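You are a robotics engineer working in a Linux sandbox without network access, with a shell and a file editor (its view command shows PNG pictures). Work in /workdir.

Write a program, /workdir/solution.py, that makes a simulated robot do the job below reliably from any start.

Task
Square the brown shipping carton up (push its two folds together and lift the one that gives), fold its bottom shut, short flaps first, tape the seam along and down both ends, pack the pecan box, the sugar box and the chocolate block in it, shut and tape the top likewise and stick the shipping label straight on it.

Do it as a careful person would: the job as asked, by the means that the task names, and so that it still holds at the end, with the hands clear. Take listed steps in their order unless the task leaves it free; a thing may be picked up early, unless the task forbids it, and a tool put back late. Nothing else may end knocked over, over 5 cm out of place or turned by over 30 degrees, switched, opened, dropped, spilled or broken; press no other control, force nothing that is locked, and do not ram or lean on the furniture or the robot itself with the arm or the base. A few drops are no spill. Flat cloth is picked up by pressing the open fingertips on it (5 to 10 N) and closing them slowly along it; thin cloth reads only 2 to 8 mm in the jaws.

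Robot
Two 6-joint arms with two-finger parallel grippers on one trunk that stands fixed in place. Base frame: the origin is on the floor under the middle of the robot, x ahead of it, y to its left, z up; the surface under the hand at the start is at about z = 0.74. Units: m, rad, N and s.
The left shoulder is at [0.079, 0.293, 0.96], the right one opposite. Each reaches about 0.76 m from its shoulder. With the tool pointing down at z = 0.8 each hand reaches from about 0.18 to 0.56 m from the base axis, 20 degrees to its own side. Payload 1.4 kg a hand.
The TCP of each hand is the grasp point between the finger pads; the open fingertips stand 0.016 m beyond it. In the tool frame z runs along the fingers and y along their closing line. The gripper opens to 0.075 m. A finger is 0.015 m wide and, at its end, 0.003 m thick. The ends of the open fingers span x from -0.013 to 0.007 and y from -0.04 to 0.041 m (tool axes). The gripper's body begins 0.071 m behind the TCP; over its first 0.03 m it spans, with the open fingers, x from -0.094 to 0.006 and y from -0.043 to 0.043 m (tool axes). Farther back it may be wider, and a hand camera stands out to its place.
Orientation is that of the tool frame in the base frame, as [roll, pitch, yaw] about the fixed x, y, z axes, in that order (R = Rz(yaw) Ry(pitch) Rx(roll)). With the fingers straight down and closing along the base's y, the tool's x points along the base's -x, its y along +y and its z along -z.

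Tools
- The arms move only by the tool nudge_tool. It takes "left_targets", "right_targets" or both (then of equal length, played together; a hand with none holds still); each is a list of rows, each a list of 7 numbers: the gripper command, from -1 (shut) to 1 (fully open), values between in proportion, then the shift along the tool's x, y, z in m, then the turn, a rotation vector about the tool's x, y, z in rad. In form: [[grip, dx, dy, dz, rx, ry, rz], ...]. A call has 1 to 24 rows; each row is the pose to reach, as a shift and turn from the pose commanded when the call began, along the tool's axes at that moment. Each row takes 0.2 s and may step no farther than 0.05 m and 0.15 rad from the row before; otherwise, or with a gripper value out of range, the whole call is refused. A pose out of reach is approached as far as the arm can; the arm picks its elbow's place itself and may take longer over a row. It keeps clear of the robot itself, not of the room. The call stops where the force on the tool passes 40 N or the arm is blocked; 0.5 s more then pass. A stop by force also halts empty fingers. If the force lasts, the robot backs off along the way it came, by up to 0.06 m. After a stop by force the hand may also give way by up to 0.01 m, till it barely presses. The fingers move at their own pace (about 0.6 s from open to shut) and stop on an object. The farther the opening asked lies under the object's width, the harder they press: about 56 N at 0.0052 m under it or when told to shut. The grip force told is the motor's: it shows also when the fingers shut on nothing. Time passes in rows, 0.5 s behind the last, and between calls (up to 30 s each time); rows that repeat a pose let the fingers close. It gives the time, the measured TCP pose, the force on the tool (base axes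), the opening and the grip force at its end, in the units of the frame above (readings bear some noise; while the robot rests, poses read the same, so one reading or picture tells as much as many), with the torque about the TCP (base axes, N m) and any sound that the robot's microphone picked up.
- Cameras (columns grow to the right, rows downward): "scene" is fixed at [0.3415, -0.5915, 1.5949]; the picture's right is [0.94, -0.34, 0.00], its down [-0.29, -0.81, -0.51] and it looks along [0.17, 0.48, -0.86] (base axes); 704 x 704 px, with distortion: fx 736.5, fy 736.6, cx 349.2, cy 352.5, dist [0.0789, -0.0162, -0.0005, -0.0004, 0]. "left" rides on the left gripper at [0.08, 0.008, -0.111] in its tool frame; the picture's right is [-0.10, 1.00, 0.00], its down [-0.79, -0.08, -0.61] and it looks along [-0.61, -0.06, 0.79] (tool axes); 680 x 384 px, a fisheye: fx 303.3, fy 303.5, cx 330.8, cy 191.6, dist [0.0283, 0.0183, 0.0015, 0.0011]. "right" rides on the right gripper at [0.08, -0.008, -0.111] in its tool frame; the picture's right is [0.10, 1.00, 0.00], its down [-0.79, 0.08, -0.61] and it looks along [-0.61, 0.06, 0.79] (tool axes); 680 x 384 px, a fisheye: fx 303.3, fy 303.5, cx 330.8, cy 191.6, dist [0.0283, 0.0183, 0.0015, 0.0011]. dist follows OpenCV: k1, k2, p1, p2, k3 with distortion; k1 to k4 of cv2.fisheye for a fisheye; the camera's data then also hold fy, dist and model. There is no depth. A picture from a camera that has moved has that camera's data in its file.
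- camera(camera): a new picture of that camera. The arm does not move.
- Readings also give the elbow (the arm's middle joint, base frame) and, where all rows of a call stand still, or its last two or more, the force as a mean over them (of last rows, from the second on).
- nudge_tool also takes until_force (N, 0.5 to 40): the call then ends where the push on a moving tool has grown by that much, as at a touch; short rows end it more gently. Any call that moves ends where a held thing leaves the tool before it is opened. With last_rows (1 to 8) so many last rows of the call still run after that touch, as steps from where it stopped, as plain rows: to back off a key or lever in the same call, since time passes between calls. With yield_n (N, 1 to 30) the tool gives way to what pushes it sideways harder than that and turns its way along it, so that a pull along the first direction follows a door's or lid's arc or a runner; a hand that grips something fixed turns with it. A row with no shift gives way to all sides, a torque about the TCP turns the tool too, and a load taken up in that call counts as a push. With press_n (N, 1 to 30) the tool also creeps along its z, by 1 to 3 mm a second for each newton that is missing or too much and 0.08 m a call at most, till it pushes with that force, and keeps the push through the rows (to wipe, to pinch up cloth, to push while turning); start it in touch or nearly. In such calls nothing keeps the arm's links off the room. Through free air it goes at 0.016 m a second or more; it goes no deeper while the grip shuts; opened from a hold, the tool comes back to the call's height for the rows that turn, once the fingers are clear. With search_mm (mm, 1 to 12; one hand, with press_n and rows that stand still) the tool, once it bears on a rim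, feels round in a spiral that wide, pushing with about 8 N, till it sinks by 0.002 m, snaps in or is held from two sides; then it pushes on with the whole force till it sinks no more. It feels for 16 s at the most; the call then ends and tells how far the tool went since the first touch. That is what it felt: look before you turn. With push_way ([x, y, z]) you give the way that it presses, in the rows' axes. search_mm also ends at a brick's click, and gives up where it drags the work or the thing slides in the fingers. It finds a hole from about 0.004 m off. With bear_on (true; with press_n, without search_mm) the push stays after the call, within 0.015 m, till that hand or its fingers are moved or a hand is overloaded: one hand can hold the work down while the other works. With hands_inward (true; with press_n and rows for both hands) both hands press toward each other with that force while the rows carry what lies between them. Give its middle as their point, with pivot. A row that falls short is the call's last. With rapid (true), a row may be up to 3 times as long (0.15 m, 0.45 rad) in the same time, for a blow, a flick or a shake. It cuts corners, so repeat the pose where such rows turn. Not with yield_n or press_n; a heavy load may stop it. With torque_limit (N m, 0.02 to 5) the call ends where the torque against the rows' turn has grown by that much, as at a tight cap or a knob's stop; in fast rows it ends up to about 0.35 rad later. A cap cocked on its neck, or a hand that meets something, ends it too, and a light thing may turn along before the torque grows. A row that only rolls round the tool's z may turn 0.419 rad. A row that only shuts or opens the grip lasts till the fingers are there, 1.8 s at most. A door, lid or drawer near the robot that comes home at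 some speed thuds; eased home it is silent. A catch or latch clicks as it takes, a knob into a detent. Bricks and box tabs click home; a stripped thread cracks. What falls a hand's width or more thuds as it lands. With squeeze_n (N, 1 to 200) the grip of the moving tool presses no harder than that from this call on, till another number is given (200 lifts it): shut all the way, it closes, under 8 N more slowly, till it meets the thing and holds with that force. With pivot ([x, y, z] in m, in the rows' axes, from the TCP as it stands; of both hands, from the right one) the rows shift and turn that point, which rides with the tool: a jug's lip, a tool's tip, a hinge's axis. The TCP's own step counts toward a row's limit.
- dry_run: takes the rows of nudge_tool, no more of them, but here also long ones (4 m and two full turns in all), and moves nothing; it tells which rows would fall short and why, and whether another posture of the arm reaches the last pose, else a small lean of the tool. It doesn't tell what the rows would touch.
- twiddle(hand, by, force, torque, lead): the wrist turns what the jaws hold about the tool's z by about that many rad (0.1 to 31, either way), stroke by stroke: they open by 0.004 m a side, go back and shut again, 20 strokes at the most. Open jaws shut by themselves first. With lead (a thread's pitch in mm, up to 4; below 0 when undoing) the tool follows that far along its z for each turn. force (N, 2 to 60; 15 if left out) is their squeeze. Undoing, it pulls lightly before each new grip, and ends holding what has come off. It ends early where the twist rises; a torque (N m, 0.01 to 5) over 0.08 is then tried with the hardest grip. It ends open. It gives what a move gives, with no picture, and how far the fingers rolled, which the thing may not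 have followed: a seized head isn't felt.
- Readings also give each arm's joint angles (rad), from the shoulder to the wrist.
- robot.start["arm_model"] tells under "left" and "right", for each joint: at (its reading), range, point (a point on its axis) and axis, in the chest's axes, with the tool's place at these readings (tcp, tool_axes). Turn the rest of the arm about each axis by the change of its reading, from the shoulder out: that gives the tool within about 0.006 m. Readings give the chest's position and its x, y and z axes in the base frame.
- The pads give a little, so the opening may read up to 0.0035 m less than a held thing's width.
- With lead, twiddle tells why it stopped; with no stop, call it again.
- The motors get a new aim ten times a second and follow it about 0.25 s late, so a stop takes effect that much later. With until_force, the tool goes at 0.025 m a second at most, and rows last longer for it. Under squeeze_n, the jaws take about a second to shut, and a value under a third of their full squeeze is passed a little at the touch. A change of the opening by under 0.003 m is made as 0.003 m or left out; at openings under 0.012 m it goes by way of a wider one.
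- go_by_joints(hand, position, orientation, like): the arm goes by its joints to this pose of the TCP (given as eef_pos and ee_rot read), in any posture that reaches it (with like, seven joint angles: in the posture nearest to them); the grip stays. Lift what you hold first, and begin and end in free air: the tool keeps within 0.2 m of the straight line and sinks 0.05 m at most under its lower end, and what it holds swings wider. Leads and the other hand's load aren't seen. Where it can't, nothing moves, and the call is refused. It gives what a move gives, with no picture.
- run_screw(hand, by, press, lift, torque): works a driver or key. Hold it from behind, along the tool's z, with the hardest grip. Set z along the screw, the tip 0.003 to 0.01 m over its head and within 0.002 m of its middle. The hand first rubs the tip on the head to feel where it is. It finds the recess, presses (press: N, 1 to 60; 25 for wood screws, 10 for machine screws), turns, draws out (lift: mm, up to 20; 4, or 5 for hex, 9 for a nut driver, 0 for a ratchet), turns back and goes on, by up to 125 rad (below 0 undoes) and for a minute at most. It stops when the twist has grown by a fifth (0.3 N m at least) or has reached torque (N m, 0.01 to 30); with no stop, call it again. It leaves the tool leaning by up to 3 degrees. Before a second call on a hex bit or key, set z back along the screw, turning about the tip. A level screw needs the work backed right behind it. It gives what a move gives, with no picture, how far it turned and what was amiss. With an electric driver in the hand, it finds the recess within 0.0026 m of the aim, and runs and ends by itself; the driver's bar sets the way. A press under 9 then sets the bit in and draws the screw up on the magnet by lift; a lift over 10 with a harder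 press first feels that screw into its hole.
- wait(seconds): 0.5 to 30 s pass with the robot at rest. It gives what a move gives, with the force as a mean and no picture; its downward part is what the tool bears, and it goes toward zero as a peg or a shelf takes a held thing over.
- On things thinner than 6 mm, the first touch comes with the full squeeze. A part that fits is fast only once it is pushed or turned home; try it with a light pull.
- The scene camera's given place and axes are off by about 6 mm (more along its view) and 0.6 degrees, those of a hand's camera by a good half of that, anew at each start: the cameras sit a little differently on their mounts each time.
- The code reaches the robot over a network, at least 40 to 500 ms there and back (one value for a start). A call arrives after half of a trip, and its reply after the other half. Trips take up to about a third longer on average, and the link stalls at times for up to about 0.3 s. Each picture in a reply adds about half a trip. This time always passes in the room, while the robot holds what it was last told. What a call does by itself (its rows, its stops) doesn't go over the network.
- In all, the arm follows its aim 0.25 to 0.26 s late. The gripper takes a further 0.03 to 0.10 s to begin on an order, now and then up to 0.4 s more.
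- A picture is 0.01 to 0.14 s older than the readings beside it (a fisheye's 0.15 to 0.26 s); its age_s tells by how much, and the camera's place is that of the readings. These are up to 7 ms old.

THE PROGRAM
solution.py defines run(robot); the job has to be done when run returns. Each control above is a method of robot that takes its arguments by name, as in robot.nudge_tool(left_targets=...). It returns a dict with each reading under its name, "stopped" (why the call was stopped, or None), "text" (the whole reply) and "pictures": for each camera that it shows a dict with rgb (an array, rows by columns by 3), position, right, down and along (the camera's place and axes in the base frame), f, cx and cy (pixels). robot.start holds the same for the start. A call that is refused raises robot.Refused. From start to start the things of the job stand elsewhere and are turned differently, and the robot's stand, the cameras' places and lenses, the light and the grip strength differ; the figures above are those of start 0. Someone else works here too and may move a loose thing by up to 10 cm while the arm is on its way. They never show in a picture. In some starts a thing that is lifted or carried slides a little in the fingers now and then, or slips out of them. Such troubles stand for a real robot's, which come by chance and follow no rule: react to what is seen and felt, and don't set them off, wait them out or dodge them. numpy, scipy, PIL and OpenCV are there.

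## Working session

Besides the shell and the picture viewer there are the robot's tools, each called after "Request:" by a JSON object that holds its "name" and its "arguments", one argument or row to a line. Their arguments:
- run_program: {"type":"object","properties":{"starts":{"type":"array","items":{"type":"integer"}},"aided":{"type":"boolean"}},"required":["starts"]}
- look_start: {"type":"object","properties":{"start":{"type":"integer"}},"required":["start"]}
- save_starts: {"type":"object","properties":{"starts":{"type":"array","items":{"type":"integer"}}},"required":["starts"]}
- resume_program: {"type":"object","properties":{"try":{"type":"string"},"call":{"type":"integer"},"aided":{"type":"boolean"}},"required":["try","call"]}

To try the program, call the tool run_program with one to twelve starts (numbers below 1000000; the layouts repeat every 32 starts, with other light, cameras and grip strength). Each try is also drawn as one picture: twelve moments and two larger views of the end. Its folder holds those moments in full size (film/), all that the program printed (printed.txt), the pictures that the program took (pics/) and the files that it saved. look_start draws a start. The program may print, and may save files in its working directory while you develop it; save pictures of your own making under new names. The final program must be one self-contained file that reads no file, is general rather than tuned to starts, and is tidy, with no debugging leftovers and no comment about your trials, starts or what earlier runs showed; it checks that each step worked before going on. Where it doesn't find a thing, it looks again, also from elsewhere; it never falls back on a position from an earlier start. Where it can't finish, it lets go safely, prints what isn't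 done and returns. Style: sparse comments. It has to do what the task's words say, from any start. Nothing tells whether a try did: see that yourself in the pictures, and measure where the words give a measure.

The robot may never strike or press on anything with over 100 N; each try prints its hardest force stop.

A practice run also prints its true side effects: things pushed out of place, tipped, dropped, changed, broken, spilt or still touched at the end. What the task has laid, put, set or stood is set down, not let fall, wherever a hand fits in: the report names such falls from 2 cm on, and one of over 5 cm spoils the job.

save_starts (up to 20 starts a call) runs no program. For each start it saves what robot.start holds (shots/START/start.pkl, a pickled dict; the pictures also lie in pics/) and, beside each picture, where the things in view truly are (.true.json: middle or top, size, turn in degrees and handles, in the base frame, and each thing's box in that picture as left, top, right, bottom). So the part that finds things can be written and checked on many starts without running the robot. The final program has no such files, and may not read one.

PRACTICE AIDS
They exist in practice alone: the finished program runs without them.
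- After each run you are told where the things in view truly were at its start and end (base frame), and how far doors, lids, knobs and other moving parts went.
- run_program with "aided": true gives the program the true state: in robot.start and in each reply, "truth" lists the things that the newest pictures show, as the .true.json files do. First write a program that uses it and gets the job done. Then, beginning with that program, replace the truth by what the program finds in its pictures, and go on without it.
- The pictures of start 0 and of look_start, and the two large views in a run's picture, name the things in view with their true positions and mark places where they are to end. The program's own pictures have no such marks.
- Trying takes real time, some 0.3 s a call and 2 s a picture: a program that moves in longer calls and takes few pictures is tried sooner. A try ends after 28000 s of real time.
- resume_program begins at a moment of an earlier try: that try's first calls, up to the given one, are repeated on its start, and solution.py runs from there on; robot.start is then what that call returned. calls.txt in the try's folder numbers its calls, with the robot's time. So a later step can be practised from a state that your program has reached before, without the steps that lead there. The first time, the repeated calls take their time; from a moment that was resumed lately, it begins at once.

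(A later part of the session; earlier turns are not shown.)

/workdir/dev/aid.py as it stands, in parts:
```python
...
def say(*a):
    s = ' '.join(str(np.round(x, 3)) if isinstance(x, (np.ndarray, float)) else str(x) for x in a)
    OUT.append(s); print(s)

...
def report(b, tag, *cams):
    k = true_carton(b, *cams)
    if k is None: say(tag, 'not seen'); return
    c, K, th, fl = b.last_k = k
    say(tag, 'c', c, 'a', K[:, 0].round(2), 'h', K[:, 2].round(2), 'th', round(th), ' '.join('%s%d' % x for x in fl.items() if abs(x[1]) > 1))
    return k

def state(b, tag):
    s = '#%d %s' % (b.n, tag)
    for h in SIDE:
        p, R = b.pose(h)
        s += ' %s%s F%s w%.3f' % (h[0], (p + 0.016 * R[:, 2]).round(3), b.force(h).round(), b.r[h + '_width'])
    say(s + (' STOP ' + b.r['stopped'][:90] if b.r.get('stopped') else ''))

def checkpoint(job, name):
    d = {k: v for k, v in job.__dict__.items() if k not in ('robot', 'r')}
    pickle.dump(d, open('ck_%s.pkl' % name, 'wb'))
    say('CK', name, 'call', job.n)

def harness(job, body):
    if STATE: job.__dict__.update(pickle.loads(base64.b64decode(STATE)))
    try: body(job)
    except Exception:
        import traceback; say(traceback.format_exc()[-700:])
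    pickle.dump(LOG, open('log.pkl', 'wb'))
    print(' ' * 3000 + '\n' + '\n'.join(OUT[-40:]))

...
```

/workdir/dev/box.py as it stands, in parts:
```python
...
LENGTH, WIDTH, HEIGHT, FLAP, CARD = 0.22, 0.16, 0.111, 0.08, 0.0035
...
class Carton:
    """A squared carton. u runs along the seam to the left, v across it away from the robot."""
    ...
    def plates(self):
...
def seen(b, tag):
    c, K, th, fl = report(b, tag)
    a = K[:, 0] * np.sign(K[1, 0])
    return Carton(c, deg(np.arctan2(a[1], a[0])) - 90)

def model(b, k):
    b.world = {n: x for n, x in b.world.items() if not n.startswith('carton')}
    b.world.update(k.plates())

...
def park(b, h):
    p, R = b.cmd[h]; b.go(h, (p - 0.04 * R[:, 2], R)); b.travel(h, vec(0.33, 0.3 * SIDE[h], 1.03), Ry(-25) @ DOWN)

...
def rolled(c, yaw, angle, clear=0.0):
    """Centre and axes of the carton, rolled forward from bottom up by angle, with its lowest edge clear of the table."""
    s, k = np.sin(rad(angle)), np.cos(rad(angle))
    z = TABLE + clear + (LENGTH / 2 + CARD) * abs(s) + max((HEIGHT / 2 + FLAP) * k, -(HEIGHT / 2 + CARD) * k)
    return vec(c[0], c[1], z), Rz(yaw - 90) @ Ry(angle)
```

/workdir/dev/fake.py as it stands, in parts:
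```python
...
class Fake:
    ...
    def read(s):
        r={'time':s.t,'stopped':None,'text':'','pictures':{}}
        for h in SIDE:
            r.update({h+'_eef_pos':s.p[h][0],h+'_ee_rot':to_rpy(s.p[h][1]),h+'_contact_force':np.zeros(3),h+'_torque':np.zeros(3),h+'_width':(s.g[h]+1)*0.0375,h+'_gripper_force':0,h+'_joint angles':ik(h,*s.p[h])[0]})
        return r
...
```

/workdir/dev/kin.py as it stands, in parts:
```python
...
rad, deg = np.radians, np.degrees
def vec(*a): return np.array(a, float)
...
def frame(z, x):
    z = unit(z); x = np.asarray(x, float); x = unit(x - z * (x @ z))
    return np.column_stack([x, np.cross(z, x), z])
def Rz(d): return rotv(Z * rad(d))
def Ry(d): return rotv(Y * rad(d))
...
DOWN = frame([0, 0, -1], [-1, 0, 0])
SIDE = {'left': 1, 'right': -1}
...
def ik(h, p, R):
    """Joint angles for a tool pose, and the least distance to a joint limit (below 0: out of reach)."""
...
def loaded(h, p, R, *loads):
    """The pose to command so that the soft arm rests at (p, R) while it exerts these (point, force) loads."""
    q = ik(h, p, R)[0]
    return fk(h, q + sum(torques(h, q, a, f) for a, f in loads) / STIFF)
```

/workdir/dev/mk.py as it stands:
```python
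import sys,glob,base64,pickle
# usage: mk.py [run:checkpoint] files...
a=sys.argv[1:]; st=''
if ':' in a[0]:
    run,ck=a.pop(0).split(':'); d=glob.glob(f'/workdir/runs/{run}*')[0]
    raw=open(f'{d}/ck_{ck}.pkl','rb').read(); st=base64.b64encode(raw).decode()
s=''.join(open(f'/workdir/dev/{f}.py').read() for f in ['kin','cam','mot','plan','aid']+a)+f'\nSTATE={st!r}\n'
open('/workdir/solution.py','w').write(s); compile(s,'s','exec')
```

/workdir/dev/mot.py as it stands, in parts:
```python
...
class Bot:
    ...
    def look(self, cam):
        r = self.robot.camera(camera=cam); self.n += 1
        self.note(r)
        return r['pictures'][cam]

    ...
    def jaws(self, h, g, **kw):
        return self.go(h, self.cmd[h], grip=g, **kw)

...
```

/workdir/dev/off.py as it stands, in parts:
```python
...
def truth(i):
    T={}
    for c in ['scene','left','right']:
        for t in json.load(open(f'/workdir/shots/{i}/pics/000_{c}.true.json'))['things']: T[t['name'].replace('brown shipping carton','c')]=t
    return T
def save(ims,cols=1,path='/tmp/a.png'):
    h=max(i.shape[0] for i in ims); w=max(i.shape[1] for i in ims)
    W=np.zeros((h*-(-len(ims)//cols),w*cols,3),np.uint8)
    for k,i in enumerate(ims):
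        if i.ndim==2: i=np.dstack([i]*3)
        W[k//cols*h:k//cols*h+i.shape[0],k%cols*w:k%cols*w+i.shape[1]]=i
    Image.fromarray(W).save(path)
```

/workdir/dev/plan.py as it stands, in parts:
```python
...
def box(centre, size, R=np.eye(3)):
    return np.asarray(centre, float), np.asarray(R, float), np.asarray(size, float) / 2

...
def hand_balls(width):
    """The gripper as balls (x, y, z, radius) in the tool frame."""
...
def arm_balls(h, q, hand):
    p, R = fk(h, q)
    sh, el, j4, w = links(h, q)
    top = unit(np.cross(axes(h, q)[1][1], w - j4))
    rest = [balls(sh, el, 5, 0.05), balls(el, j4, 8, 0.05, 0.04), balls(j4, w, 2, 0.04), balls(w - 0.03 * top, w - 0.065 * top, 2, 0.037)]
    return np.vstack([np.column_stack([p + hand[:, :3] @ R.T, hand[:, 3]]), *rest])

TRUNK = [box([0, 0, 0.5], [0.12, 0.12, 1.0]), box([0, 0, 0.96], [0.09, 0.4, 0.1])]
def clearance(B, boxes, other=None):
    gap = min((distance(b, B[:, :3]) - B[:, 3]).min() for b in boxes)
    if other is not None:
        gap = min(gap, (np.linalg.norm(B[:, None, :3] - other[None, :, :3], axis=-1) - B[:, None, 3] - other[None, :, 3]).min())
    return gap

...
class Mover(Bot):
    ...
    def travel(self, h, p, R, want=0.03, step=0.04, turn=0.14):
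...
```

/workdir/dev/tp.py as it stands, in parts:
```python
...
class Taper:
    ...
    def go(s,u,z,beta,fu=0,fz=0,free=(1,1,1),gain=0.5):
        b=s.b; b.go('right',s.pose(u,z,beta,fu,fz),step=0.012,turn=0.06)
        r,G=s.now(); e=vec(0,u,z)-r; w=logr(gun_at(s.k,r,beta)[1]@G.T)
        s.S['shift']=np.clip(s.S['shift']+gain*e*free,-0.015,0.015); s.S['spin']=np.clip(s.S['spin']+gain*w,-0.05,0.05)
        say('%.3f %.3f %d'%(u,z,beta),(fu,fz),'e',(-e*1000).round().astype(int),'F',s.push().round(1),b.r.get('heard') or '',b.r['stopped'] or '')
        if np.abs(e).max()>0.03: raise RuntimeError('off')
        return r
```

```bash
cd /workdir/dev; for f in e17 e18 e19 e20 e21 fake off mont; do echo "#### $f"; cat $f.py; done
```

```text
#### e17
def gun_truth(b,tag='gun'):
    for c in ('scene','left','right'):
        b.truth={}; b.look(c); t=b.truth.get('red tape gun')
        if t: say(tag,t['centre'],t['yaw'],t['tilt'],t.get('handles')); return t
def body(b):
    f=gun_grip(True,10,-0.05); b.cmd['right']=gun_tool(vec(0.523,-0.34,0.869),Rz(75),f); b.grip['right']=-1
    state(b,'start'); gun_truth(b)
    k=seen(b,'start'); k.angles.update(left=90,right=90,near=90,far=90); model(b,k)
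    b.held['right']=gun_balls(f)
    g,G=gun_at(k,k.at(0,-0.15,0.04),85); say('want',g)
    b.travel('right',*gun_tool(g,G,f)); state(b,'over'); gun_truth(b); b.look('left'); b.look('right')
    checkpoint(b,'gun')
def run(robot): harness(Mover(robot),body)
#### e18
def body(b):
    k=seen(b,'start'); k.angles.update(left=90,right=90,near=90,far=90); model(b,k); T=Taper(b,k); T.S['bias']=vec(0.006,-0.002,-0.014)
    b.go('left',span(k,0.03,15))
    T.go(-0.145,0,85,gain=0); T.go(-0.14,-0.05,85); T.go(-0.14,-0.05,85)
    W=(1,0,1); P=(1,1,0)
    for f in (2,6): T.go(-END,-0.05,85,f,free=W)
    roller_truth(b,k)
    for z in (-0.03,-0.012): T.go(-END,z,85,6,0.7,free=W)
    T.go(-END,-0.005,85,1,0.7,free=W)
    T.go(-END,RIM+0.007,85,0.3,0.7,free=(1,0,0)); r=T.go(-0.103,RIM+0.005,85,0.7,0.5)
    if r[1]<-0.11: r=T.go(-0.1,RIM+0.005,85,0.7,0.5)
    for f in (2,6): T.go(-0.103,RIM,85,0.5,-f,free=P)
    T.go(-0.09,RIM,85,0.7,-6,free=P); checkpoint(b,'top')
    b.go('left',span(k,0.04,0,z=0.015),(*span(k,0.06,0,v=0.05,z=0.03),-1),shove(k,'left',90,off=0.02,r=0.025,tilt=40,u=0.02),shove(k,'left',90,15,r=0.025,tilt=40,u=0.02),step=0.015)
    state(b,'aside'); report(b,'aside','scene'); checkpoint(b,'aside')
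    for u in np.arange(-0.07,0.106,0.034): T.go(u,RIM,round(np.interp(u,[-0.095,0.1],[80,42])),0.7,-6,free=P)
    roller_truth(b,k); report(b,'end','scene'); checkpoint(b,'end')
    T.go(0.11,RIM,40,0.7,-1,free=P); T.go(END+0.007,RIM,40,0.7,-0.3,free=(1,0,0)); T.go(END+0.005,-0.012,40,0.5,-0.7)
    for f in (2,6): T.go(END,-0.012,40,-f,-0.5,free=W)
    for z in (-0.03,-0.05): T.go(END,z,40,-6,-0.7,free=W)
    roller_truth(b,k); b.look('left'); report(b,'down','scene'); checkpoint(b,'down')
def run(robot): harness(Mover(robot),body)
#### e19
def body(b):
    k=Carton([0.454,-0.004,0.876],66.5); k.angles.update(left=90,right=90,near=90,far=90); model(b,k); T=Taper(b,k)
    W=(1,0,1)
    for beta in (45,50,55,60,66):
        T.go(END-0.004,-0.05,beta,-4,-0.5,free=W); b.look('scene')
        if 'snap' in str(b.r.get('heard')): break
    else:
        for z in (-0.06,-0.07): T.go(END-0.004,z,beta,-4,-0.7,free=W)
    roller_truth(b,k); checkpoint(b,'tilted')
    T.go(END+0.02,-0.05,beta); T.go(END+0.05,-0.04,beta); b.look('scene'); b.look('left')
    T.go(END+0.05,0.05,beta); b.look('scene'); b.look('left')
    p,R=b.cmd['left']; b.go('left',(p+0.12*Z,R)); report(b,'free','left'); b.look('scene')
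    checkpoint(b,'cut')
def run(robot): harness(Mover(robot),body)
#### e20
def body(b):
    k=seen(b,'start'); k.angles.update(left=90,right=90,near=90,far=90); model(b,k)
    f=gun_grip(True,10,-0.05); g,G=vec(0.523,-0.34,0.769),Rz(75)
    b.travel('left',vec(0.33,0.3,1.03),Ry(-25)@DOWN)
    b.travel('right',*gun_tool(g+0.06*Z,G,f)); b.go('right',gun_tool(g+0.005*Z,G,f),gun_tool(g,G,f,weight=0),step=0.01); state(b,'down')
    b.jaws('right',0.5); b.held['right']=np.zeros((0,4)); p,R=b.cmd['right']; b.go('right',(p-0.07*R[:,2],R)); b.world['gun']=box(g,[0.307,0.125,0.058],G)
    b.look('scene'); t=b.truth.get('red tape gun'); say('gun',t and (t['centre'],t['yaw']))
    checkpoint(b,'laid')
    def both(grip,*ways,**kw): return b.move(**{h:[clasp(h,*rolled(*w[:4]),*grip,*w[4:]) for w in ways] for h in SIDE},**kw)
    c,yaw=k.c,k.yaw; home=vec(0.45,0)
    for start,grip in ((0,(30,0)),(90,(-60,-0.025))):
        for h in SIDE:
            b.jaws(h,0.9); b.travel(h,*clasp(h,*rolled(c,yaw,start),*grip,off=0.03))
        both(grip,(c,yaw,start,0,0,0),(c,yaw,start,0,6,0),step=0.01); state(b,'clasp'); report(b,'  ','scene')
        both(grip,((c[:2]+home)/2,(yaw+90)/2,start,0.008,6,0,0.5),(home,90,start,0.012,6,0,0.5),step=0.01,turn=0.06); state(b,'yawed'); report(b,'  ','scene')
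        for part in ((10,20,30,45),(55,65,75,85,90)):
            both(grip,*[(home,90,start+a,0.012,6,0,0.5) for a in part],step=0.012,turn=0.07); state(b,'roll'); report(b,'  ','scene')
        both(grip,(home,90,start+90,-0.004,6,0),(home,90,start+90,-0.002,0,0),(home,90,start+90,0,0,0.03),step=0.008); r=report(b,'set')
        c,yaw=home,90
        C,Q=rolled(c,yaw,start+90); b.world={n:x for n,x in b.world.items() if not n.startswith('carton')}; b.world['carton']=box(C-0.038*Q[:,2],[0.227,0.167,0.195],Q)
        checkpoint(b,'roll%d'%start)
def run(robot): harness(Mover(robot),body)
#### e21
def body(b):
    def both(*ways,**kw): return b.move(**{h:[clasp(h,*w) for w in ways] for h in SIDE},**kw)
    home=vec(0.47,0); F=7; Y0=76
    c,K,_,_=report(b,'look'); w=K[:,1]*np.sign(K[1,1]); yaw=deg(np.arctan2(w[1],w[0]))
    C,Q=rolled(c,yaw,0); b.world={n:x for n,x in b.world.items() if not n.startswith('carton')}; b.world['carton']=box(C-0.038*Q[:,2],[0.227,0.167,0.195],Q)
    for h in SIDE:
        b.jaws(h,0.8 if h=='right' else -1); b.travel(h,*clasp(h,c,yaw,0,off=0.03))
        gaps(b,h,[clasp(h,home,Y0,a,0.01) for a in (0,30,60,90)],('carton',),0.07)
    both((c,yaw,0),(c,yaw,0,0,F),step=0.01)
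    both((home,Y0,0,0.008,F),step=0.01,turn=0.06)
    for a in (15,30,45,60,75,90):
        both((home,Y0,a-7.5,0.012,F),(home,Y0,a,0.012,F),step=0.012,turn=0.07); r=true_carton(b); got=deg(np.arccos(-r[1][2,2]))
        say(a,round(got),r[0],r[1][:,1].round(2),b.r.get('heard'))
        if abs(got-a)>25: return
    both((home,Y0,90,-0.004,F),(home,Y0,90,-0.002),(home,Y0,90,0,0,0.03),step=0.008)
    report(b,'lying'); checkpoint(b,'lying')
def run(robot): harness(Mover(robot),body)
#### fake
# kinematic dry run of solution.py: fake.py [cx cy cz yaw_of_a updown]
import sys,os,io,contextlib
os.makedirs('/tmp/fake',exist_ok=True); os.chdir('/tmp/fake')
G={}; exec(compile(open('/workdir/solution.py').read(),'/workdir/solution.py','exec'),G); globals().update({k:v for k,v in G.items() if not k.startswith('__')})
st=pickle.loads(base64.b64decode(STATE)) if STATE else {'cmd':{h:(vec(0.33,0.16*SIDE[h],0.956),DOWN) for h in SIDE},'grip':{h:1 for h in SIDE}}
class Fake:
    class Refused(Exception): pass
    def __init__(s):
        s.p=dict(st['cmd']); s.g=dict(st['grip']); s.t=0; s.start=s.read()
    def read(s):
        r={'time':s.t,'stopped':None,'text':'','pictures':{}}
        for h in SIDE:
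            r.update({h+'_eef_pos':s.p[h][0],h+'_ee_rot':to_rpy(s.p[h][1]),h+'_contact_force':np.zeros(3),h+'_torque':np.zeros(3),h+'_width':(s.g[h]+1)*0.0375,h+'_gripper_force':0,h+'_joint angles':ik(h,*s.p[h])[0]})
        return r
    def nudge_tool(s,left_targets=None,right_targets=None,**kw):
        for h,rows in (('left',left_targets),('right',right_targets)):
            if rows is None: continue
            A=np.array([[0]*7]+rows); assert len(rows)<=24
            assert np.linalg.norm(np.diff(A[:,1:4],axis=0),axis=1).max()<=0.05
            p,R=s.p[h]; s.p[h]=(p+R@A[-1,1:4],R@rotv(A[-1,4:])); s.g[h]=A[-1,0]; n=len(rows)
        s.t+=0.2*n+0.7
        return s.read()
    def wait(s,seconds): s.t+=seconds; return s.read()
    def go_by_joints(s,hand,position,orientation): s.p[hand]=(vec(*position),rpy(orientation)); return s.read()
    def camera(s,camera): return {'pictures':{camera:None}}
if len(sys.argv)>1:
    a=list(map(float,sys.argv[1:])); A=Rz(a[3])@X; H=Z*a[4]
    k=(vec(*a[:3]),np.column_stack([A,np.cross(H,A),H]),90,{})
else: k=st.get('last_k')
G['true_carton']=lambda b,*c:k
G['report']=lambda b,tag,*c:k
G['state']=lambda *a:None
G["gun_truth"]=lambda *a:None; G["roller_truth"]=lambda *a:(None,None)
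f=io.StringIO()
with contextlib.redirect_stdout(f): G['run'](Fake())
print(f.getvalue().split(' '*3000)[0])
#### off
import json,glob,os
from PIL import Image
for f in ['kin','cam']: exec(open(f'/workdir/dev/{f}.py').read())
def rundir(run): return sorted(glob.glob('/workdir/runs/*'))[-1] if run=='last' else glob.glob(f'/workdir/runs/{run}*')[0]
def load(path):
    d=json.load(open(path+'.json')); d['rgb']=np.array(Image.open(path+'.png').convert('RGB')); return Cam(d)
def pic(run,name): return load(f'{rundir(run)}/pics/{name}')
def truth(i):
    T={}
    for c in ['scene','left','right']:
        for t in json.load(open(f'/workdir/shots/{i}/pics/000_{c}.true.json'))['things']: T[t['name'].replace('brown shipping carton','c')]=t
    return T
def save(ims,cols=1,path='/tmp/a.png'):
    h=max(i.shape[0] for i in ims); w=max(i.shape[1] for i in ims)
    W=np.zeros((h*-(-len(ims)//cols),w*cols,3),np.uint8)
    for k,i in enumerate(ims):
        if i.ndim==2: i=np.dstack([i]*3)
        W[k//cols*h:k//cols*h+i.shape[0],k%cols*w:k%cols*w+i.shape[1]]=i
    Image.fromarray(W).save(path)
#### mont
import sys,glob,os
from PIL import Image, ImageDraw
# usage: mont.py run cols width pattern...   (pattern: glob within pics/, optional @x0,y0,x1,y1 crop)
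run=sys.argv[1]; cols=int(sys.argv[2]); w=int(sys.argv[3])
d=sorted(glob.glob('/workdir/runs/*'))[-1] if run=='last' else glob.glob(f'/workdir/runs/{run}*')[0]
ims=[]
for pat in sys.argv[4:]:
    crop=None
    if '@' in pat: pat,c=pat.split('@'); crop=tuple(map(int,c.split(',')))
    fs=sorted(glob.glob(f'{d}/{pat}' if '/' in pat else f'{d}/pics/{pat}.png'))
    for f in fs:
        if os.path.basename(f).startswith('000') and '000' not in pat: continue
        im=Image.open(f).convert('RGB')
        if crop: im=im.crop(crop)
        im=im.resize((w,int(w*im.height/im.width)),Image.LANCZOS)
        ImageDraw.Draw(im).text((3,3),os.path.basename(f)[:-4],fill=(255,255,0)); ims.append(im)
rows=[ims[i:i+cols] for i in range(0,len(ims),cols)]
W=Image.new('RGB',(w*cols,sum(max(i.height for i in r) for r in rows))); y=0
for r in rows:
    for k,i in enumerate(r): W.paste(i,(k*w,y))
    y+=max(i.height for i in r)
W.save('/tmp/a.png'); print(d,W.size,len(ims))
```

```bash
cd /workdir; ls runs/057_start27 runs/057_start27/pics runs/057_start27/film; tail -5 runs/057_start27/calls.txt; python3 dev/mont.py 057 2 600 'film/*11*' 'film/*12*'
```

```text
runs/057_start27:
calls.txt
ck_lying.pkl
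film
film.png
log.pkl
pics
printed.txt
solution.py

runs/057_start27/film:
00_407s.png
01_407s.png
02_407s.png
03_424s.png
04_426s.png
05_428s.png
06_428s.png
07_430s.png
08_431s.png
09_433s.png
10_436s.png
11_436s.png

runs/057_start27/pics:
334_scene.json
334_scene.png
335_scene.json
335_scene.png
344_scene.json
344_scene.png
346_scene.json
346_scene.png
348_scene.json
348_scene.png
350_scene.json
350_scene.png
352_scene.json
352_scene.png
354_scene.json
354_scene.png
356_scene.json
356_scene.png
297 431.3 s camera
298 432.8 s nudge_tool
299 433.0 s camera
300 436.0 s nudge_tool
301 436.1 s camera
/workdir/runs/057_start27 (1200, 375) 1
```

View /tmp/a.png

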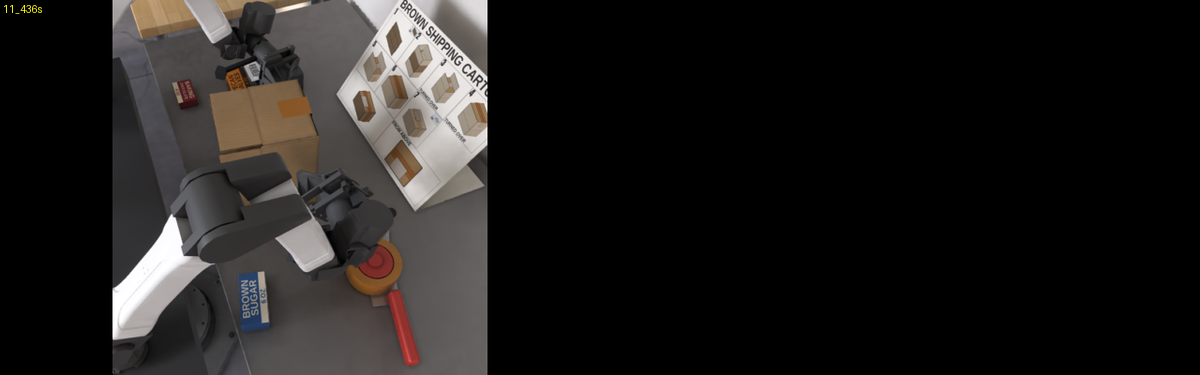

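```bash
cd /workdir; cat >> dev/box.py <<'E'

def lug(c, Q, lean, flex, roll, along=0, back=0):
    """The right jaws on the short top flap that lies uppermost after the first quarter turn."""
    d = -np.cos(rad(flex)) * Q[:, 2] + np.sin(rad(flex)) * Q[:, 0]
    hinge = c - (LENGTH + CARD) / 2 * Q[:, 0] - (HEIGHT / 2 - CARD) * Q[:, 2] + along * Q[:, 1]
    z, y = -d * np.cos(rad(lean)) + Q[:, 1] * np.sin(rad(lean)), roll * np.cross(d, Q[:, 1])
    return hinge + 0.055 * d - back * z, np.column_stack([np.cross(y, z), y, z])
E
cat > /tmp/t.py <<'E'
for f in ['kin','cam','mot','plan','aid','box']: exec(open(f'/workdir/dev/{f}.py').read())
hb=hand_balls(0.004)
for c0,y0 in (((0.444,0),81),((0.47,0),76),((0.42,0),76)):
 for roll in (1,-1):
  for lean in (20,35,50):
   for along in (0,-0.04):
    ms=[];tr=[]
    for t in np.linspace(0,1,7):
        a=90+90*t; c=vec(*c0)+(vec(0.41,-0.04)-vec(*c0))*t; yaw=np.interp(t,[0.3,1],[y0,10])
        C,Q=rolled(c,yaw,a,0.015)
        p,R=lug(C,Q,lean,12*t,roll,along); q,m=ik('right',p,R); ms.append(m); tr.append(clearance(arm_balls('right',q,hb),TRUNK[:1]))
    C,Q=rolled(c0,y0,90); p,R=lug(C,Q,lean,0,roll,along,0.05); q,m=ik('right',p,R)
    if min(ms)>-0.1: print(c0,roll,lean,along,'pre %.2f'%m,np.round(ms,2),round(min(tr),3))
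E
python3 /tmp/t.py
```

```text
(0.444, 0) 1 20 0 pre 0.16 [0.27 0.61 0.76 0.78 0.52 0.47 0.65] 0.037
(0.444, 0) 1 20 -0.04 pre 0.07 [0.19 0.64 0.79 0.79 0.6  0.53 0.69] 0.039
(0.444, 0) 1 35 0 pre 0.04 [0.19 0.63 0.87 0.97 0.99 0.93 1.05] 0.047
(0.444, 0) 1 35 -0.04 pre -0.06 [0.12 0.49 0.73 0.98 0.99 0.96 1.  ] 0.058
(0.444, 0) 1 50 0 pre -0.07 [0.13 0.49 0.7  0.96 1.08 1.04 0.84] 0.071
(0.444, 0) 1 50 -0.04 pre -0.16 [0.06 0.36 0.58 0.81 0.93 0.89 0.71] 0.084
(0.47, 0) 1 20 0 pre 0.24 [0.34 0.56 0.71 0.76 0.48 0.45 0.65] 0.059
(0.47, 0) 1 20 -0.04 pre 0.15 [0.26 0.58 0.74 0.76 0.56 0.52 0.69] 0.052
(0.47, 0) 1 35 0 pre 0.11 [0.25 0.75 0.96 0.93 0.97 0.92 1.05] 0.059
(0.47, 0) 1 35 -0.04 pre 0.02 [0.18 0.59 0.81 0.94 0.97 0.94 1.  ] 0.062
(0.47, 0) 1 50 0 pre 0.01 [0.19 0.59 0.78 1.01 1.11 1.05 0.84] 0.075
(0.47, 0) 1 50 -0.04 pre -0.08 [0.11 0.45 0.65 0.86 0.96 0.9  0.71] 0.085
(0.42, 0) 1 20 0 pre 0.17 [0.31 0.46 0.65 0.73 0.48 0.46 0.65] 0.023
(0.42, 0) 1 20 -0.04 pre 0.13 [0.23 0.48 0.67 0.73 0.55 0.52 0.69] 0.017
(0.42, 0) 1 35 0 pre 0.09 [0.22 0.68 0.9  0.89 0.95 0.92 1.05] 0.024
(0.42, 0) 1 35 -0.04 pre -0.00 [0.14 0.53 0.75 0.89 0.94 0.94 1.  ] 0.03
(0.42, 0) 1 50 0 pre -0.03 [0.15 0.51 0.7  0.95 1.07 1.03 0.84] 0.044
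(0.42, 0) 1 50 -0.04 pre -0.13 [0.08 0.37 0.58 0.81 0.92 0.88 0.71] 0.047
```

```bash
cd /workdir; cat > dev/e24.py <<'E'
def body(b):
    c,K,_,_=report(b,'look'); w=K[:,1]*np.sign(K[1,1]); yaw=deg(np.arctan2(w[1],w[0]))
    C,Q=rolled(c,yaw,90); b.world={n:x for n,x in b.world.items() if not n.startswith('carton')}; b.world['carton']=box(C-0.038*Q[:,2],[0.227,0.167,0.195],Q)
    b.travel('left',vec(0.33,0.33,1.03),Ry(-25)@DOWN)
    b.jaws('right',0.4); b.travel('right',*lug(C,Q,22,0,1,back=0.05)); b.go('right',lug(C,Q,22,0,1),step=0.015); b.jaws('right',-1); state(b,'grip'); report(b,'grip','scene')
    def at(t,clear=0.015,flex=None):
        C,Q=rolled(c[:2]+(vec(0.41,-0.04)-c[:2])*t,np.interp(t,[0.3,1],[yaw,10]),90+90*t,clear)
        p,R=lug(C,Q,22,18*t if flex is None else flex,1)
        return loaded('right',p,R,(C,1.2*Z))
    b.go('right',*[at(t) for t in np.linspace(0,0.5,4)],step=0.02,turn=0.1); report(b,'mid','scene')
    b.go('right',*[at(t) for t in np.linspace(0.5,1,4)],step=0.02,turn=0.1); report(b,'hang','scene')
    b.go('right',at(1,0,8),at(1,-0.001,-5),step=0.01,turn=0.06); state(b,'down'); report(b,'down','scene')
    b.jaws('right',0.4); p,R=b.cmd['right']; b.go('right',(p-0.07*R[:,2],R)); k=seen(b,'up'); model(b,k); park(b,'right'); b.look('scene')
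    for n,t in b.truth.items():
        if not n.startswith('c '): say(n,t)
    checkpoint(b,'up')
def run(robot): harness(Mover(robot),body)
E
python3 dev/mk.py 057:lying box e24
```

```text
(no output)
```

Request:
{"name": "resume_program", "arguments": {
  "try": "057_start27",
  "call": 301,
  "aided": true
}}

```text
start 27: the program ran to its end; ended at 466 s after 20 calls; force stops 0; side effects: none; picture: runs/058_start27/film.png
truly, at the start (base frame, m): brown shipping carton middle [0.425, 0.1, 0.742], turned -90.0 degrees; pecan box middle [0.436, 0.316, 0.762], turned 87.0 degrees; brown shipping carton inside top [0.375, 0.1, 0.823], turned -90.0 degrees; sugar box middle [0.275, -0.273, 0.762], turned 75.0 degrees; chocolate block middle [0.29, 0.36, 0.753], turned -92.0 degrees; shipping label middle [0.518, 0.31, 0.815], turned -90.0 degrees; brown shipping carton back bottom flap middle [0.329, -0.06, 0.751], turned to 0.0 degrees (shut 90.0, open 0.0); brown shipping carton right bottom flap middle [0.333, -0.09, 0.745], turned to -0.0 degrees (shut 90.0, open 0.0); brown shipping carton left bottom flap middle [0.333, 0.13, 0.748], turned to 0.0 degrees (shut 90.0, open 0.0); brown shipping carton back wall middle [0.425, -0.06, 0.751], turned to 178.0 degrees (shut 90.0, open 0.0); brown shipping carton front bottom flap middle [0.329, 0.1, 0.742], turned to 0.0 degrees (shut 90.0, open 0.0); brown shipping carton left wall middle [0.425, 0.13, 0.748], turned to 2.0 degrees (shut 90.0, open 0.0); label feeder middle [0.544, 0.31, 0.777], turned -90.0 degrees; brown shipping carton right wall middle [0.425, -0.09, 0.745], turned to 2.0 degrees (shut 90.0, open 0.0); brown shipping carton left top flap middle [0.517,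 0.13, 0.748], turned to 0.0 degrees (shut 90.0, open 0.0); brown shipping carton back top flap middle [0.521, -0.06, 0.751], turned to 0.0 degrees (shut 90.0, open 0.0)
truly, at the end (base frame, m): brown shipping carton middle [0.314, -0.066, 0.797], turned 103.0 degrees; pecan box middle [0.436, 0.316, 0.762], turned 87.0 degrees; sugar box middle [0.275, -0.273, 0.762], turned 75.0 degrees; chocolate block middle [0.29, 0.36, 0.753], turned -92.0 degrees; shipping label middle [0.518, 0.31, 0.815], turned -90.0 degrees; brown shipping carton left top flap middle [0.42, -0.16, 0.89], turned to -0.7 degrees (shut 90.0, open 0.0); brown shipping carton front top flap middle [0.315, -0.066, 0.894], turned to 0.7 degrees (shut 90.0, open 0.0); brown shipping carton left wall middle [0.42, -0.159, 0.797], turned to 92.2 degrees (shut 90.0, open 0.0); brown shipping carton right top flap middle [0.369, 0.058, 0.89], turned to 0.7 degrees (shut 90.0, open 0.0); red tape gun middle [0.525, -0.337, 0.769], turned 75.0 degrees; brown shipping carton back top flap middle [0.471, -0.036, 0.894], turned to 5.2 degrees (shut 90.0, open 0.0); label feeder middle [0.544, 0.31, 0.777], turned -90.0 degrees; brown shipping carton left bottom flap middle [0.412, -0.119, 0.746], turned to 90.0 degrees (shut 90.0, open 0.0); brown shipping carton right wall middle [0.37, 0.059, 0.797], turned to 92.2 degrees (shut 90.0, open 0.0); brown shipping carton front bottom flap middle [0.354, -0.056, 0.742], turned to 90.2 degrees (shut 90.0, open 0.0); brown shipping carton back wall middle [0.475, -0.035, 0.797], turned to 87.8 degrees (shut 90.0, open 0.0)
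truly, parts that move: brown shipping carton back bottom flap turns from 90 (shut) to 0 (open) degrees: 0 at the start, 0 to 90.4 on the way, 90.2 at the end; brown shipping carton right bottom flap turns from 90 (shut) to 0 (open) degrees: -0 at the start, -0 to 91.2 on the way, 89.9 at the end; brown shipping carton left bottom flap turns from 90 (shut) to 0 (open) degrees: 0 at the start, 0 to 93.5 on the way, 90 at the end; brown shipping carton back wall turns from 90 (shut) to 0 (open) degrees: 178 at the start, 87.8 to 178 on the way, 87.8 at the end; brown shipping carton front bottom flap turns from 90 (shut) to 0 (open) degrees: 0 at the start, 0 to 90.2 on the way, 90.2 at the end; brown shipping carton left wall turns from 90 (shut) to 0 (open) degrees: 2 at the start, 2 to 92.2 on the way, 92.2 at the end; brown shipping carton right wall turns from 90 (shut) to 0 (open) degrees: 2 at the start, 2 to 92.2 on the way, 92.2 at the end; brown shipping carton left top flap turns from 90 (shut) to 0 (open) degrees: 0 at the start, -5.9 to 2.1 on the way, -0.7 at the end
                                                                                                                                                                                                                                                                                                                                                                                                                                                                                                                                                                                             
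look c [ 0.444 -0.003  0.854] a [0.01 0.04 1.  ] h [-0.99  0.15 -0.  ] th 92 bb90 bt5 fb90 lb92
#308 grip l[0.341 0.327 1.014] F[ 0. -0. -0.] w0.000 r[0.354 0.017 0.975] F[-0. -0.  2.] w0.003
grip c [ 0.444 -0.004  0.855] a [0.01 0.06 1.  ] h [-0.99  0.15 -0.  ] th 92 bb90 bt5 fb90 lb92 lt2
mid c [ 0.434 -0.043  0.871] a [ 0.57 -0.19  0.8 ] h [-0.69  0.42  0.59] th 92 bb90 bt5 fb90 lb91
hang c [ 0.41  -0.046  0.82 ] a [ 0.24 -0.95  0.2 ] h [-0.01  0.2   0.98] th 92 bb90 bt5 fb90 lb90 lt2 rb90
#314 down l[0.341 0.327 1.014] F[ 1. -1.  1.] w0.000 r[ 0.436 -0.152  0.888] F[ 0. -1. -1.] w0.002
down c [ 0.397 -0.048  0.806] a [ 0.22 -0.98  0.  ] h [0.08 0.02 1.  ] th 92 bb90 bt5 fb90 lb90 lt-6 rb90
up c [ 0.395 -0.051  0.797] a [ 0.23 -0.97 -0.  ] h [-0. -0.  1.] th 92 bb90 bt5 fb90 lb90
c {'name': 'brown shipping carton', 'centre': [0.314, -0.066, 0.797], 'size': [0.22, 0.111, 0.004], 'yaw': 103.0, 'tilt': 90, 'foot_top_z': [0.742, 0.853]}
pecan box {'name': 'pecan box', 'centre': [0.436, 0.316, 0.762], 'size': [0.115, 0.055, 0.045], 'yaw': 87.0, 'tilt': 0, 'foot_top_z': [0.74, 0.785]}
sugar box {'name': 'sugar box', 'centre': [0.275, -0.273, 0.762], 'size': [0.1, 0.052, 0.044], 'yaw': 75.0, 'tilt': 0, 'foot_top_z': [0.74, 0.784]}
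chocolate block {'name': 'chocolate block', 'centre': [0.29, 0.36, 0.753], 'size': [0.085, 0.05, 0.026], 'yaw': -92.0, 'tilt': 0, 'foot_top_z': [0.74, 0.766]}
shipping label {'name': 'shipping label', 'centre': [0.518, 0.31, 0.815], 'size': [0.076, 0.114, 0.0], 'yaw': -90.0, 'tilt': 0, 'foot_top_z': [0.814, 0.816]}
red tape gun {'name': 'red tape gun', 'centre': [0.525, -0.337, 0.769], 'size': [0.307, 0.125, 0.058], 'yaw': 75.0, 'tilt': 0, 'foot_top_z': [0.74, 0.798], 'handles': [[0.517, -0.432, 0.769]]}
label feeder {'name': 'label feeder', 'centre': [0.544, 0.31, 0.777], 'size': [0.12, 0.118, 0.075], 'yaw': -90.0, 'tilt': 0, 'foot_top_z': [0.74, 0.815]}
CK up call 321
```

```bash
cd /workdir; cat > /tmp/t.py <<'E'
for f in ['kin','cam','mot','plan','aid','box']: exec(open(f'/workdir/dev/{f}.py').read())
for cc,yaw in (((0.41,-0.04),10),((0.40,0),0),((0.42,0),90-22),((0.40,0),90)):
  k=Carton([*cc,0.797],yaw); P=k.plates()
  walls=[b for n,b in P.items() if 'wall' in n]; flaps=[b for n,b in P.items() if 'flap' in n]
  print(cc,yaw)
  for h in SIDE:
   for cs in (1,-1):
    for v in (-0.033,0.033):
     s=''
     for tilt in (-20,-10,0,10,20):
      best=[]
      for u in np.arange(-0.06,0.061,0.005):
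        x=cs*k.u; z=-Z*np.cos(rad(tilt))+x*np.sin(rad(tilt)); R=frame(z,x)
        r=9;rf=9;m=9
        for zz in (0.785,0.82,0.86,0.9,0.95,0.99):
            p=k.at(v,u,0); p[2]=zz; q,mm=ik(h,p,R); m=min(m,mm)
            if zz>0.9: continue
            B=arm_balls(h,q,hand_balls(0.06)); r=min(r,clearance(B,walls)); rf=min(rf,clearance(B,flaps))
        best.append((min(r,rf),u,r,rf,m))
      b=max(best)
      if b[4]>-0.2: s+=' | t%d u%.3f w%.0f f%.0f m%.2f'%(tilt,b[1],b[2]*1e3,b[3]*1e3,b[4])
     if s: print('  ',h[0],cs,v,s)
E
python3 /tmp/t.py
```

```text
(0.41, -0.04) 10
   l 1 -0.033  | t-20 u0.050 w-10 f-10 m0.33 | t-10 u0.050 w-10 f-10 m0.07
   l -1 0.033  | t20 u0.060 w-13 f-24 m-0.18
   r 1 -0.033  | t-20 u-0.035 w-10 f-10 m-0.16 | t-10 u0.050 w-10 f-10 m-0.19 | t0 u0.010 w-10 f-10 m0.06 | t10 u0.005 w-10 f-10 m0.14 | t20 u0.050 w-10 f-10 m0.07
   r 1 0.033  | t0 u-0.040 w-13 f-13 m-0.09 | t10 u-0.015 w-11 f-19 m0.03 | t20 u-0.050 w-14 f-14 m0.13
   r -1 -0.033  | t-20 u-0.050 w-10 f-10 m0.21 | t-10 u0.025 w-10 f-10 m0.06 | t0 u0.010 w-10 f-10 m-0.08 | t10 u-0.040 w-10 f-10 m-0.10 | t20 u-0.055 w-10 f-10 m-0.18
(0.4, 0) 0
   l 1 -0.033  | t-20 u-0.035 w-10 f-10 m0.21 | t-10 u-0.020 w-10 f-10 m-0.03 | t0 u0.015 w-10 f-10 m-0.17
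   l 1 0.033  | t-10 u0.050 w-10 f-10 m-0.11
   l -1 -0.033  | t0 u0.015 w-10 f-10 m-0.18 | t10 u-0.015 w-10 f-10 m-0.19 | t20 u-0.025 w-10 f-10 m-0.18
   l -1 0.033  | t0 u0.050 w-10 f-17 m-0.04 | t10 u0.060 w-12 f-21 m0.06 | t20 u0.060 w-13 f-15 m0.10
   r 1 0.033  | t0 u-0.050 w-10 f-17 m-0.04 | t10 u-0.060 w-12 f-21 m0.06 | t20 u-0.060 w-13 f-15 m0.10
   r -1 -0.033  | t-20 u0.035 w-10 f-10 m0.21 | t-10 u0.030 w-10 f-10 m-0.10
   r -1 0.033  | t-20 u-0.060 w-10 f-10 m0.14
(0.42, 0) 68
   l 1 0.033  | t-20 u-0.040 w-10 f-10 m-0.06
   r 1 -0.033  | t-20 u-0.025 w-10 f-10 m0.11 | t-10 u-0.005 w-10 f-10 m-0.06
   r -1 -0.033  | t-10 u0.005 w-10 f-10 m-0.20 | t0 u-0.015 w-10 f-10 m-0.04 | t10 u0.005 w-10 f-10 m0.12 | t20 u-0.050 w-10 f-10 m0.04
   r -1 0.033  | t10 u0.015 w-11 f-19 m-0.16 | t20 u0.050 w-14 f-14 m0.05
(0.4, 0) 90
   l 1 0.033  | t-20 u-0.020 w-10 f-10 m0.27 | t-10 u-0.015 w-10 f-10 m-0.03
   l -1 -0.033  | t0 u0.050 w-10 f-18 m-0.15 | t20 u0.060 w-13 f-17 m-0.04
   r 1 -0.033  | t-20 u0.060 w-10 f-10 m0.36 | t-10 u-0.015 w-10 f-10 m-0.03
   r -1 0.033  | t0 u0.050 w-10 f-18 m-0.15 | t20 u0.060 w-13 f-17 m-0.04
```

```bash
cd /workdir; cat > /tmp/t.py <<'E'
exec(open('/workdir/dev/off.py').read())
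import matplotlib
E
cat > /tmp/t.py <<'E'
exec(open('/workdir/dev/off.py').read())
ims=[]
for i in range(32):
    T=truth(i); im=np.full((190,250,3),255,np.uint8)
    def px(p): return (int(125-p[1]*210),int(190-(p[0]-0.1)*210))
    def rect(c,s,yaw,col,fill=False):
        P=[np.array(c)+Rz(yaw)@vec(a*s[0]/2,b*s[1]/2,0) for a,b in((1,1),(1,-1),(-1,-1),(-1,1))]
        P=np.array([px(p) for p in P]); cv2.fillPoly(im,[P],col) if fill else cv2.polylines(im,[P],True,col)
    c=T['c']; rect(np.array(c['centre'])+Rz(c['yaw'])@vec(0.08,0,0),[0.38,0.271],c['yaw'],(150,110,60))
    for n,col in (('label feeder',(120,120,120)),('pecan box',(255,140,0)),('sugar box',(0,0,255)),('chocolate block',(140,0,0)),('shipping label',(0,200,0)),('red tape gun',(255,0,0))):
        if n in T: t=T[n]; rect(t['centre'],t['size'],t['yaw'],col,'box' in n or 'block' in n)
    cv2.putText(im,str(i),(3,12),0,0.4,(0,0,0)); cv2.circle(im,px((0.41,0)),2,(0,0,0)); im[-1]=0; im[:,-1]=0
    ims.append(im)
save(ims,6)
E
python3 /tmp/t.py
```

```text
Traceback (most recent call last):
  File "/tmp/t.py", line 9, in <module>
    c=T['c']; rect(np.array(c['centre'])+Rz(c['yaw'])@vec(0.08,0,0),[0.38,0.271],c['yaw'],(150,110,60))
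      ~^^^^^
KeyError: 'c'
```

View /tmp/a.png

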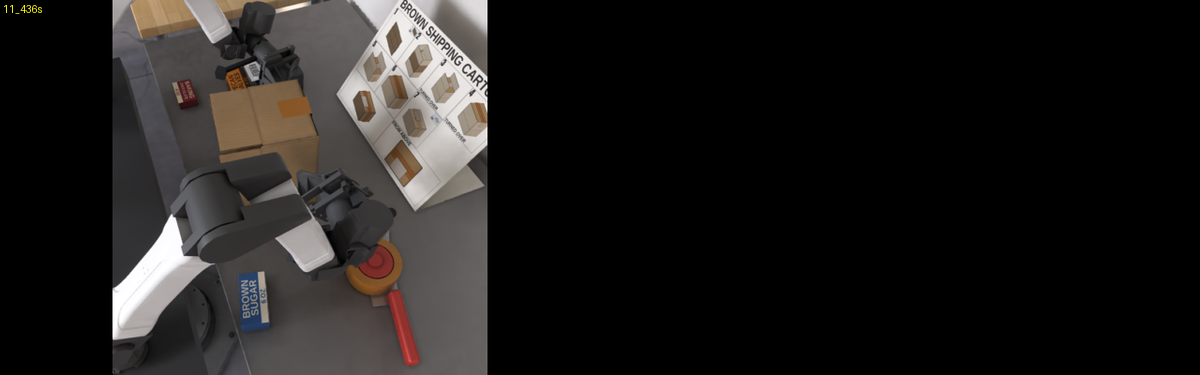

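```bash
cd /workdir; cat >> dev/off.py <<'E'
def flat_truth(T):
    """centre of the whole flat carton and its yaw (x axis toward the right fold)"""
    off={'c':(0,0),'c back wall':(0.16,0),'c left wall':(-0.03,0),'c right wall':(0.19,0),'c front bottom flap':(0,-0.0955),'c front top flap':(0,0.0955),'c back bottom flap':(0.16,-0.0955),'c back top flap':(0.16,0.0955)}
    for n,o in off.items():
        if n in T:
            if n=='c': yaw=T[n]['yaw']
            else:
                w=[t for m,t in T.items() if m.endswith('wall')][0]; a=w['axis']; yaw=deg(np.arctan2(-a[1],-a[0]))-90
            return np.array(T[n]['centre'])+Rz(yaw)@vec(0.08-o[0],-o[1],0),yaw
E
sed -i "s/c=T\['c'\]; rect(np.array(c\['centre'\])+Rz(c\['yaw'\])@vec(0.08,0,0),\[0.38,0.271\],c\['yaw'\],(150,110,60))/c,y=flat_truth(T); rect(c,[0.38,0.271],y,(150,110,60))/" /tmp/t.py; python3 /tmp/t.py
```

```text
(no output)
```

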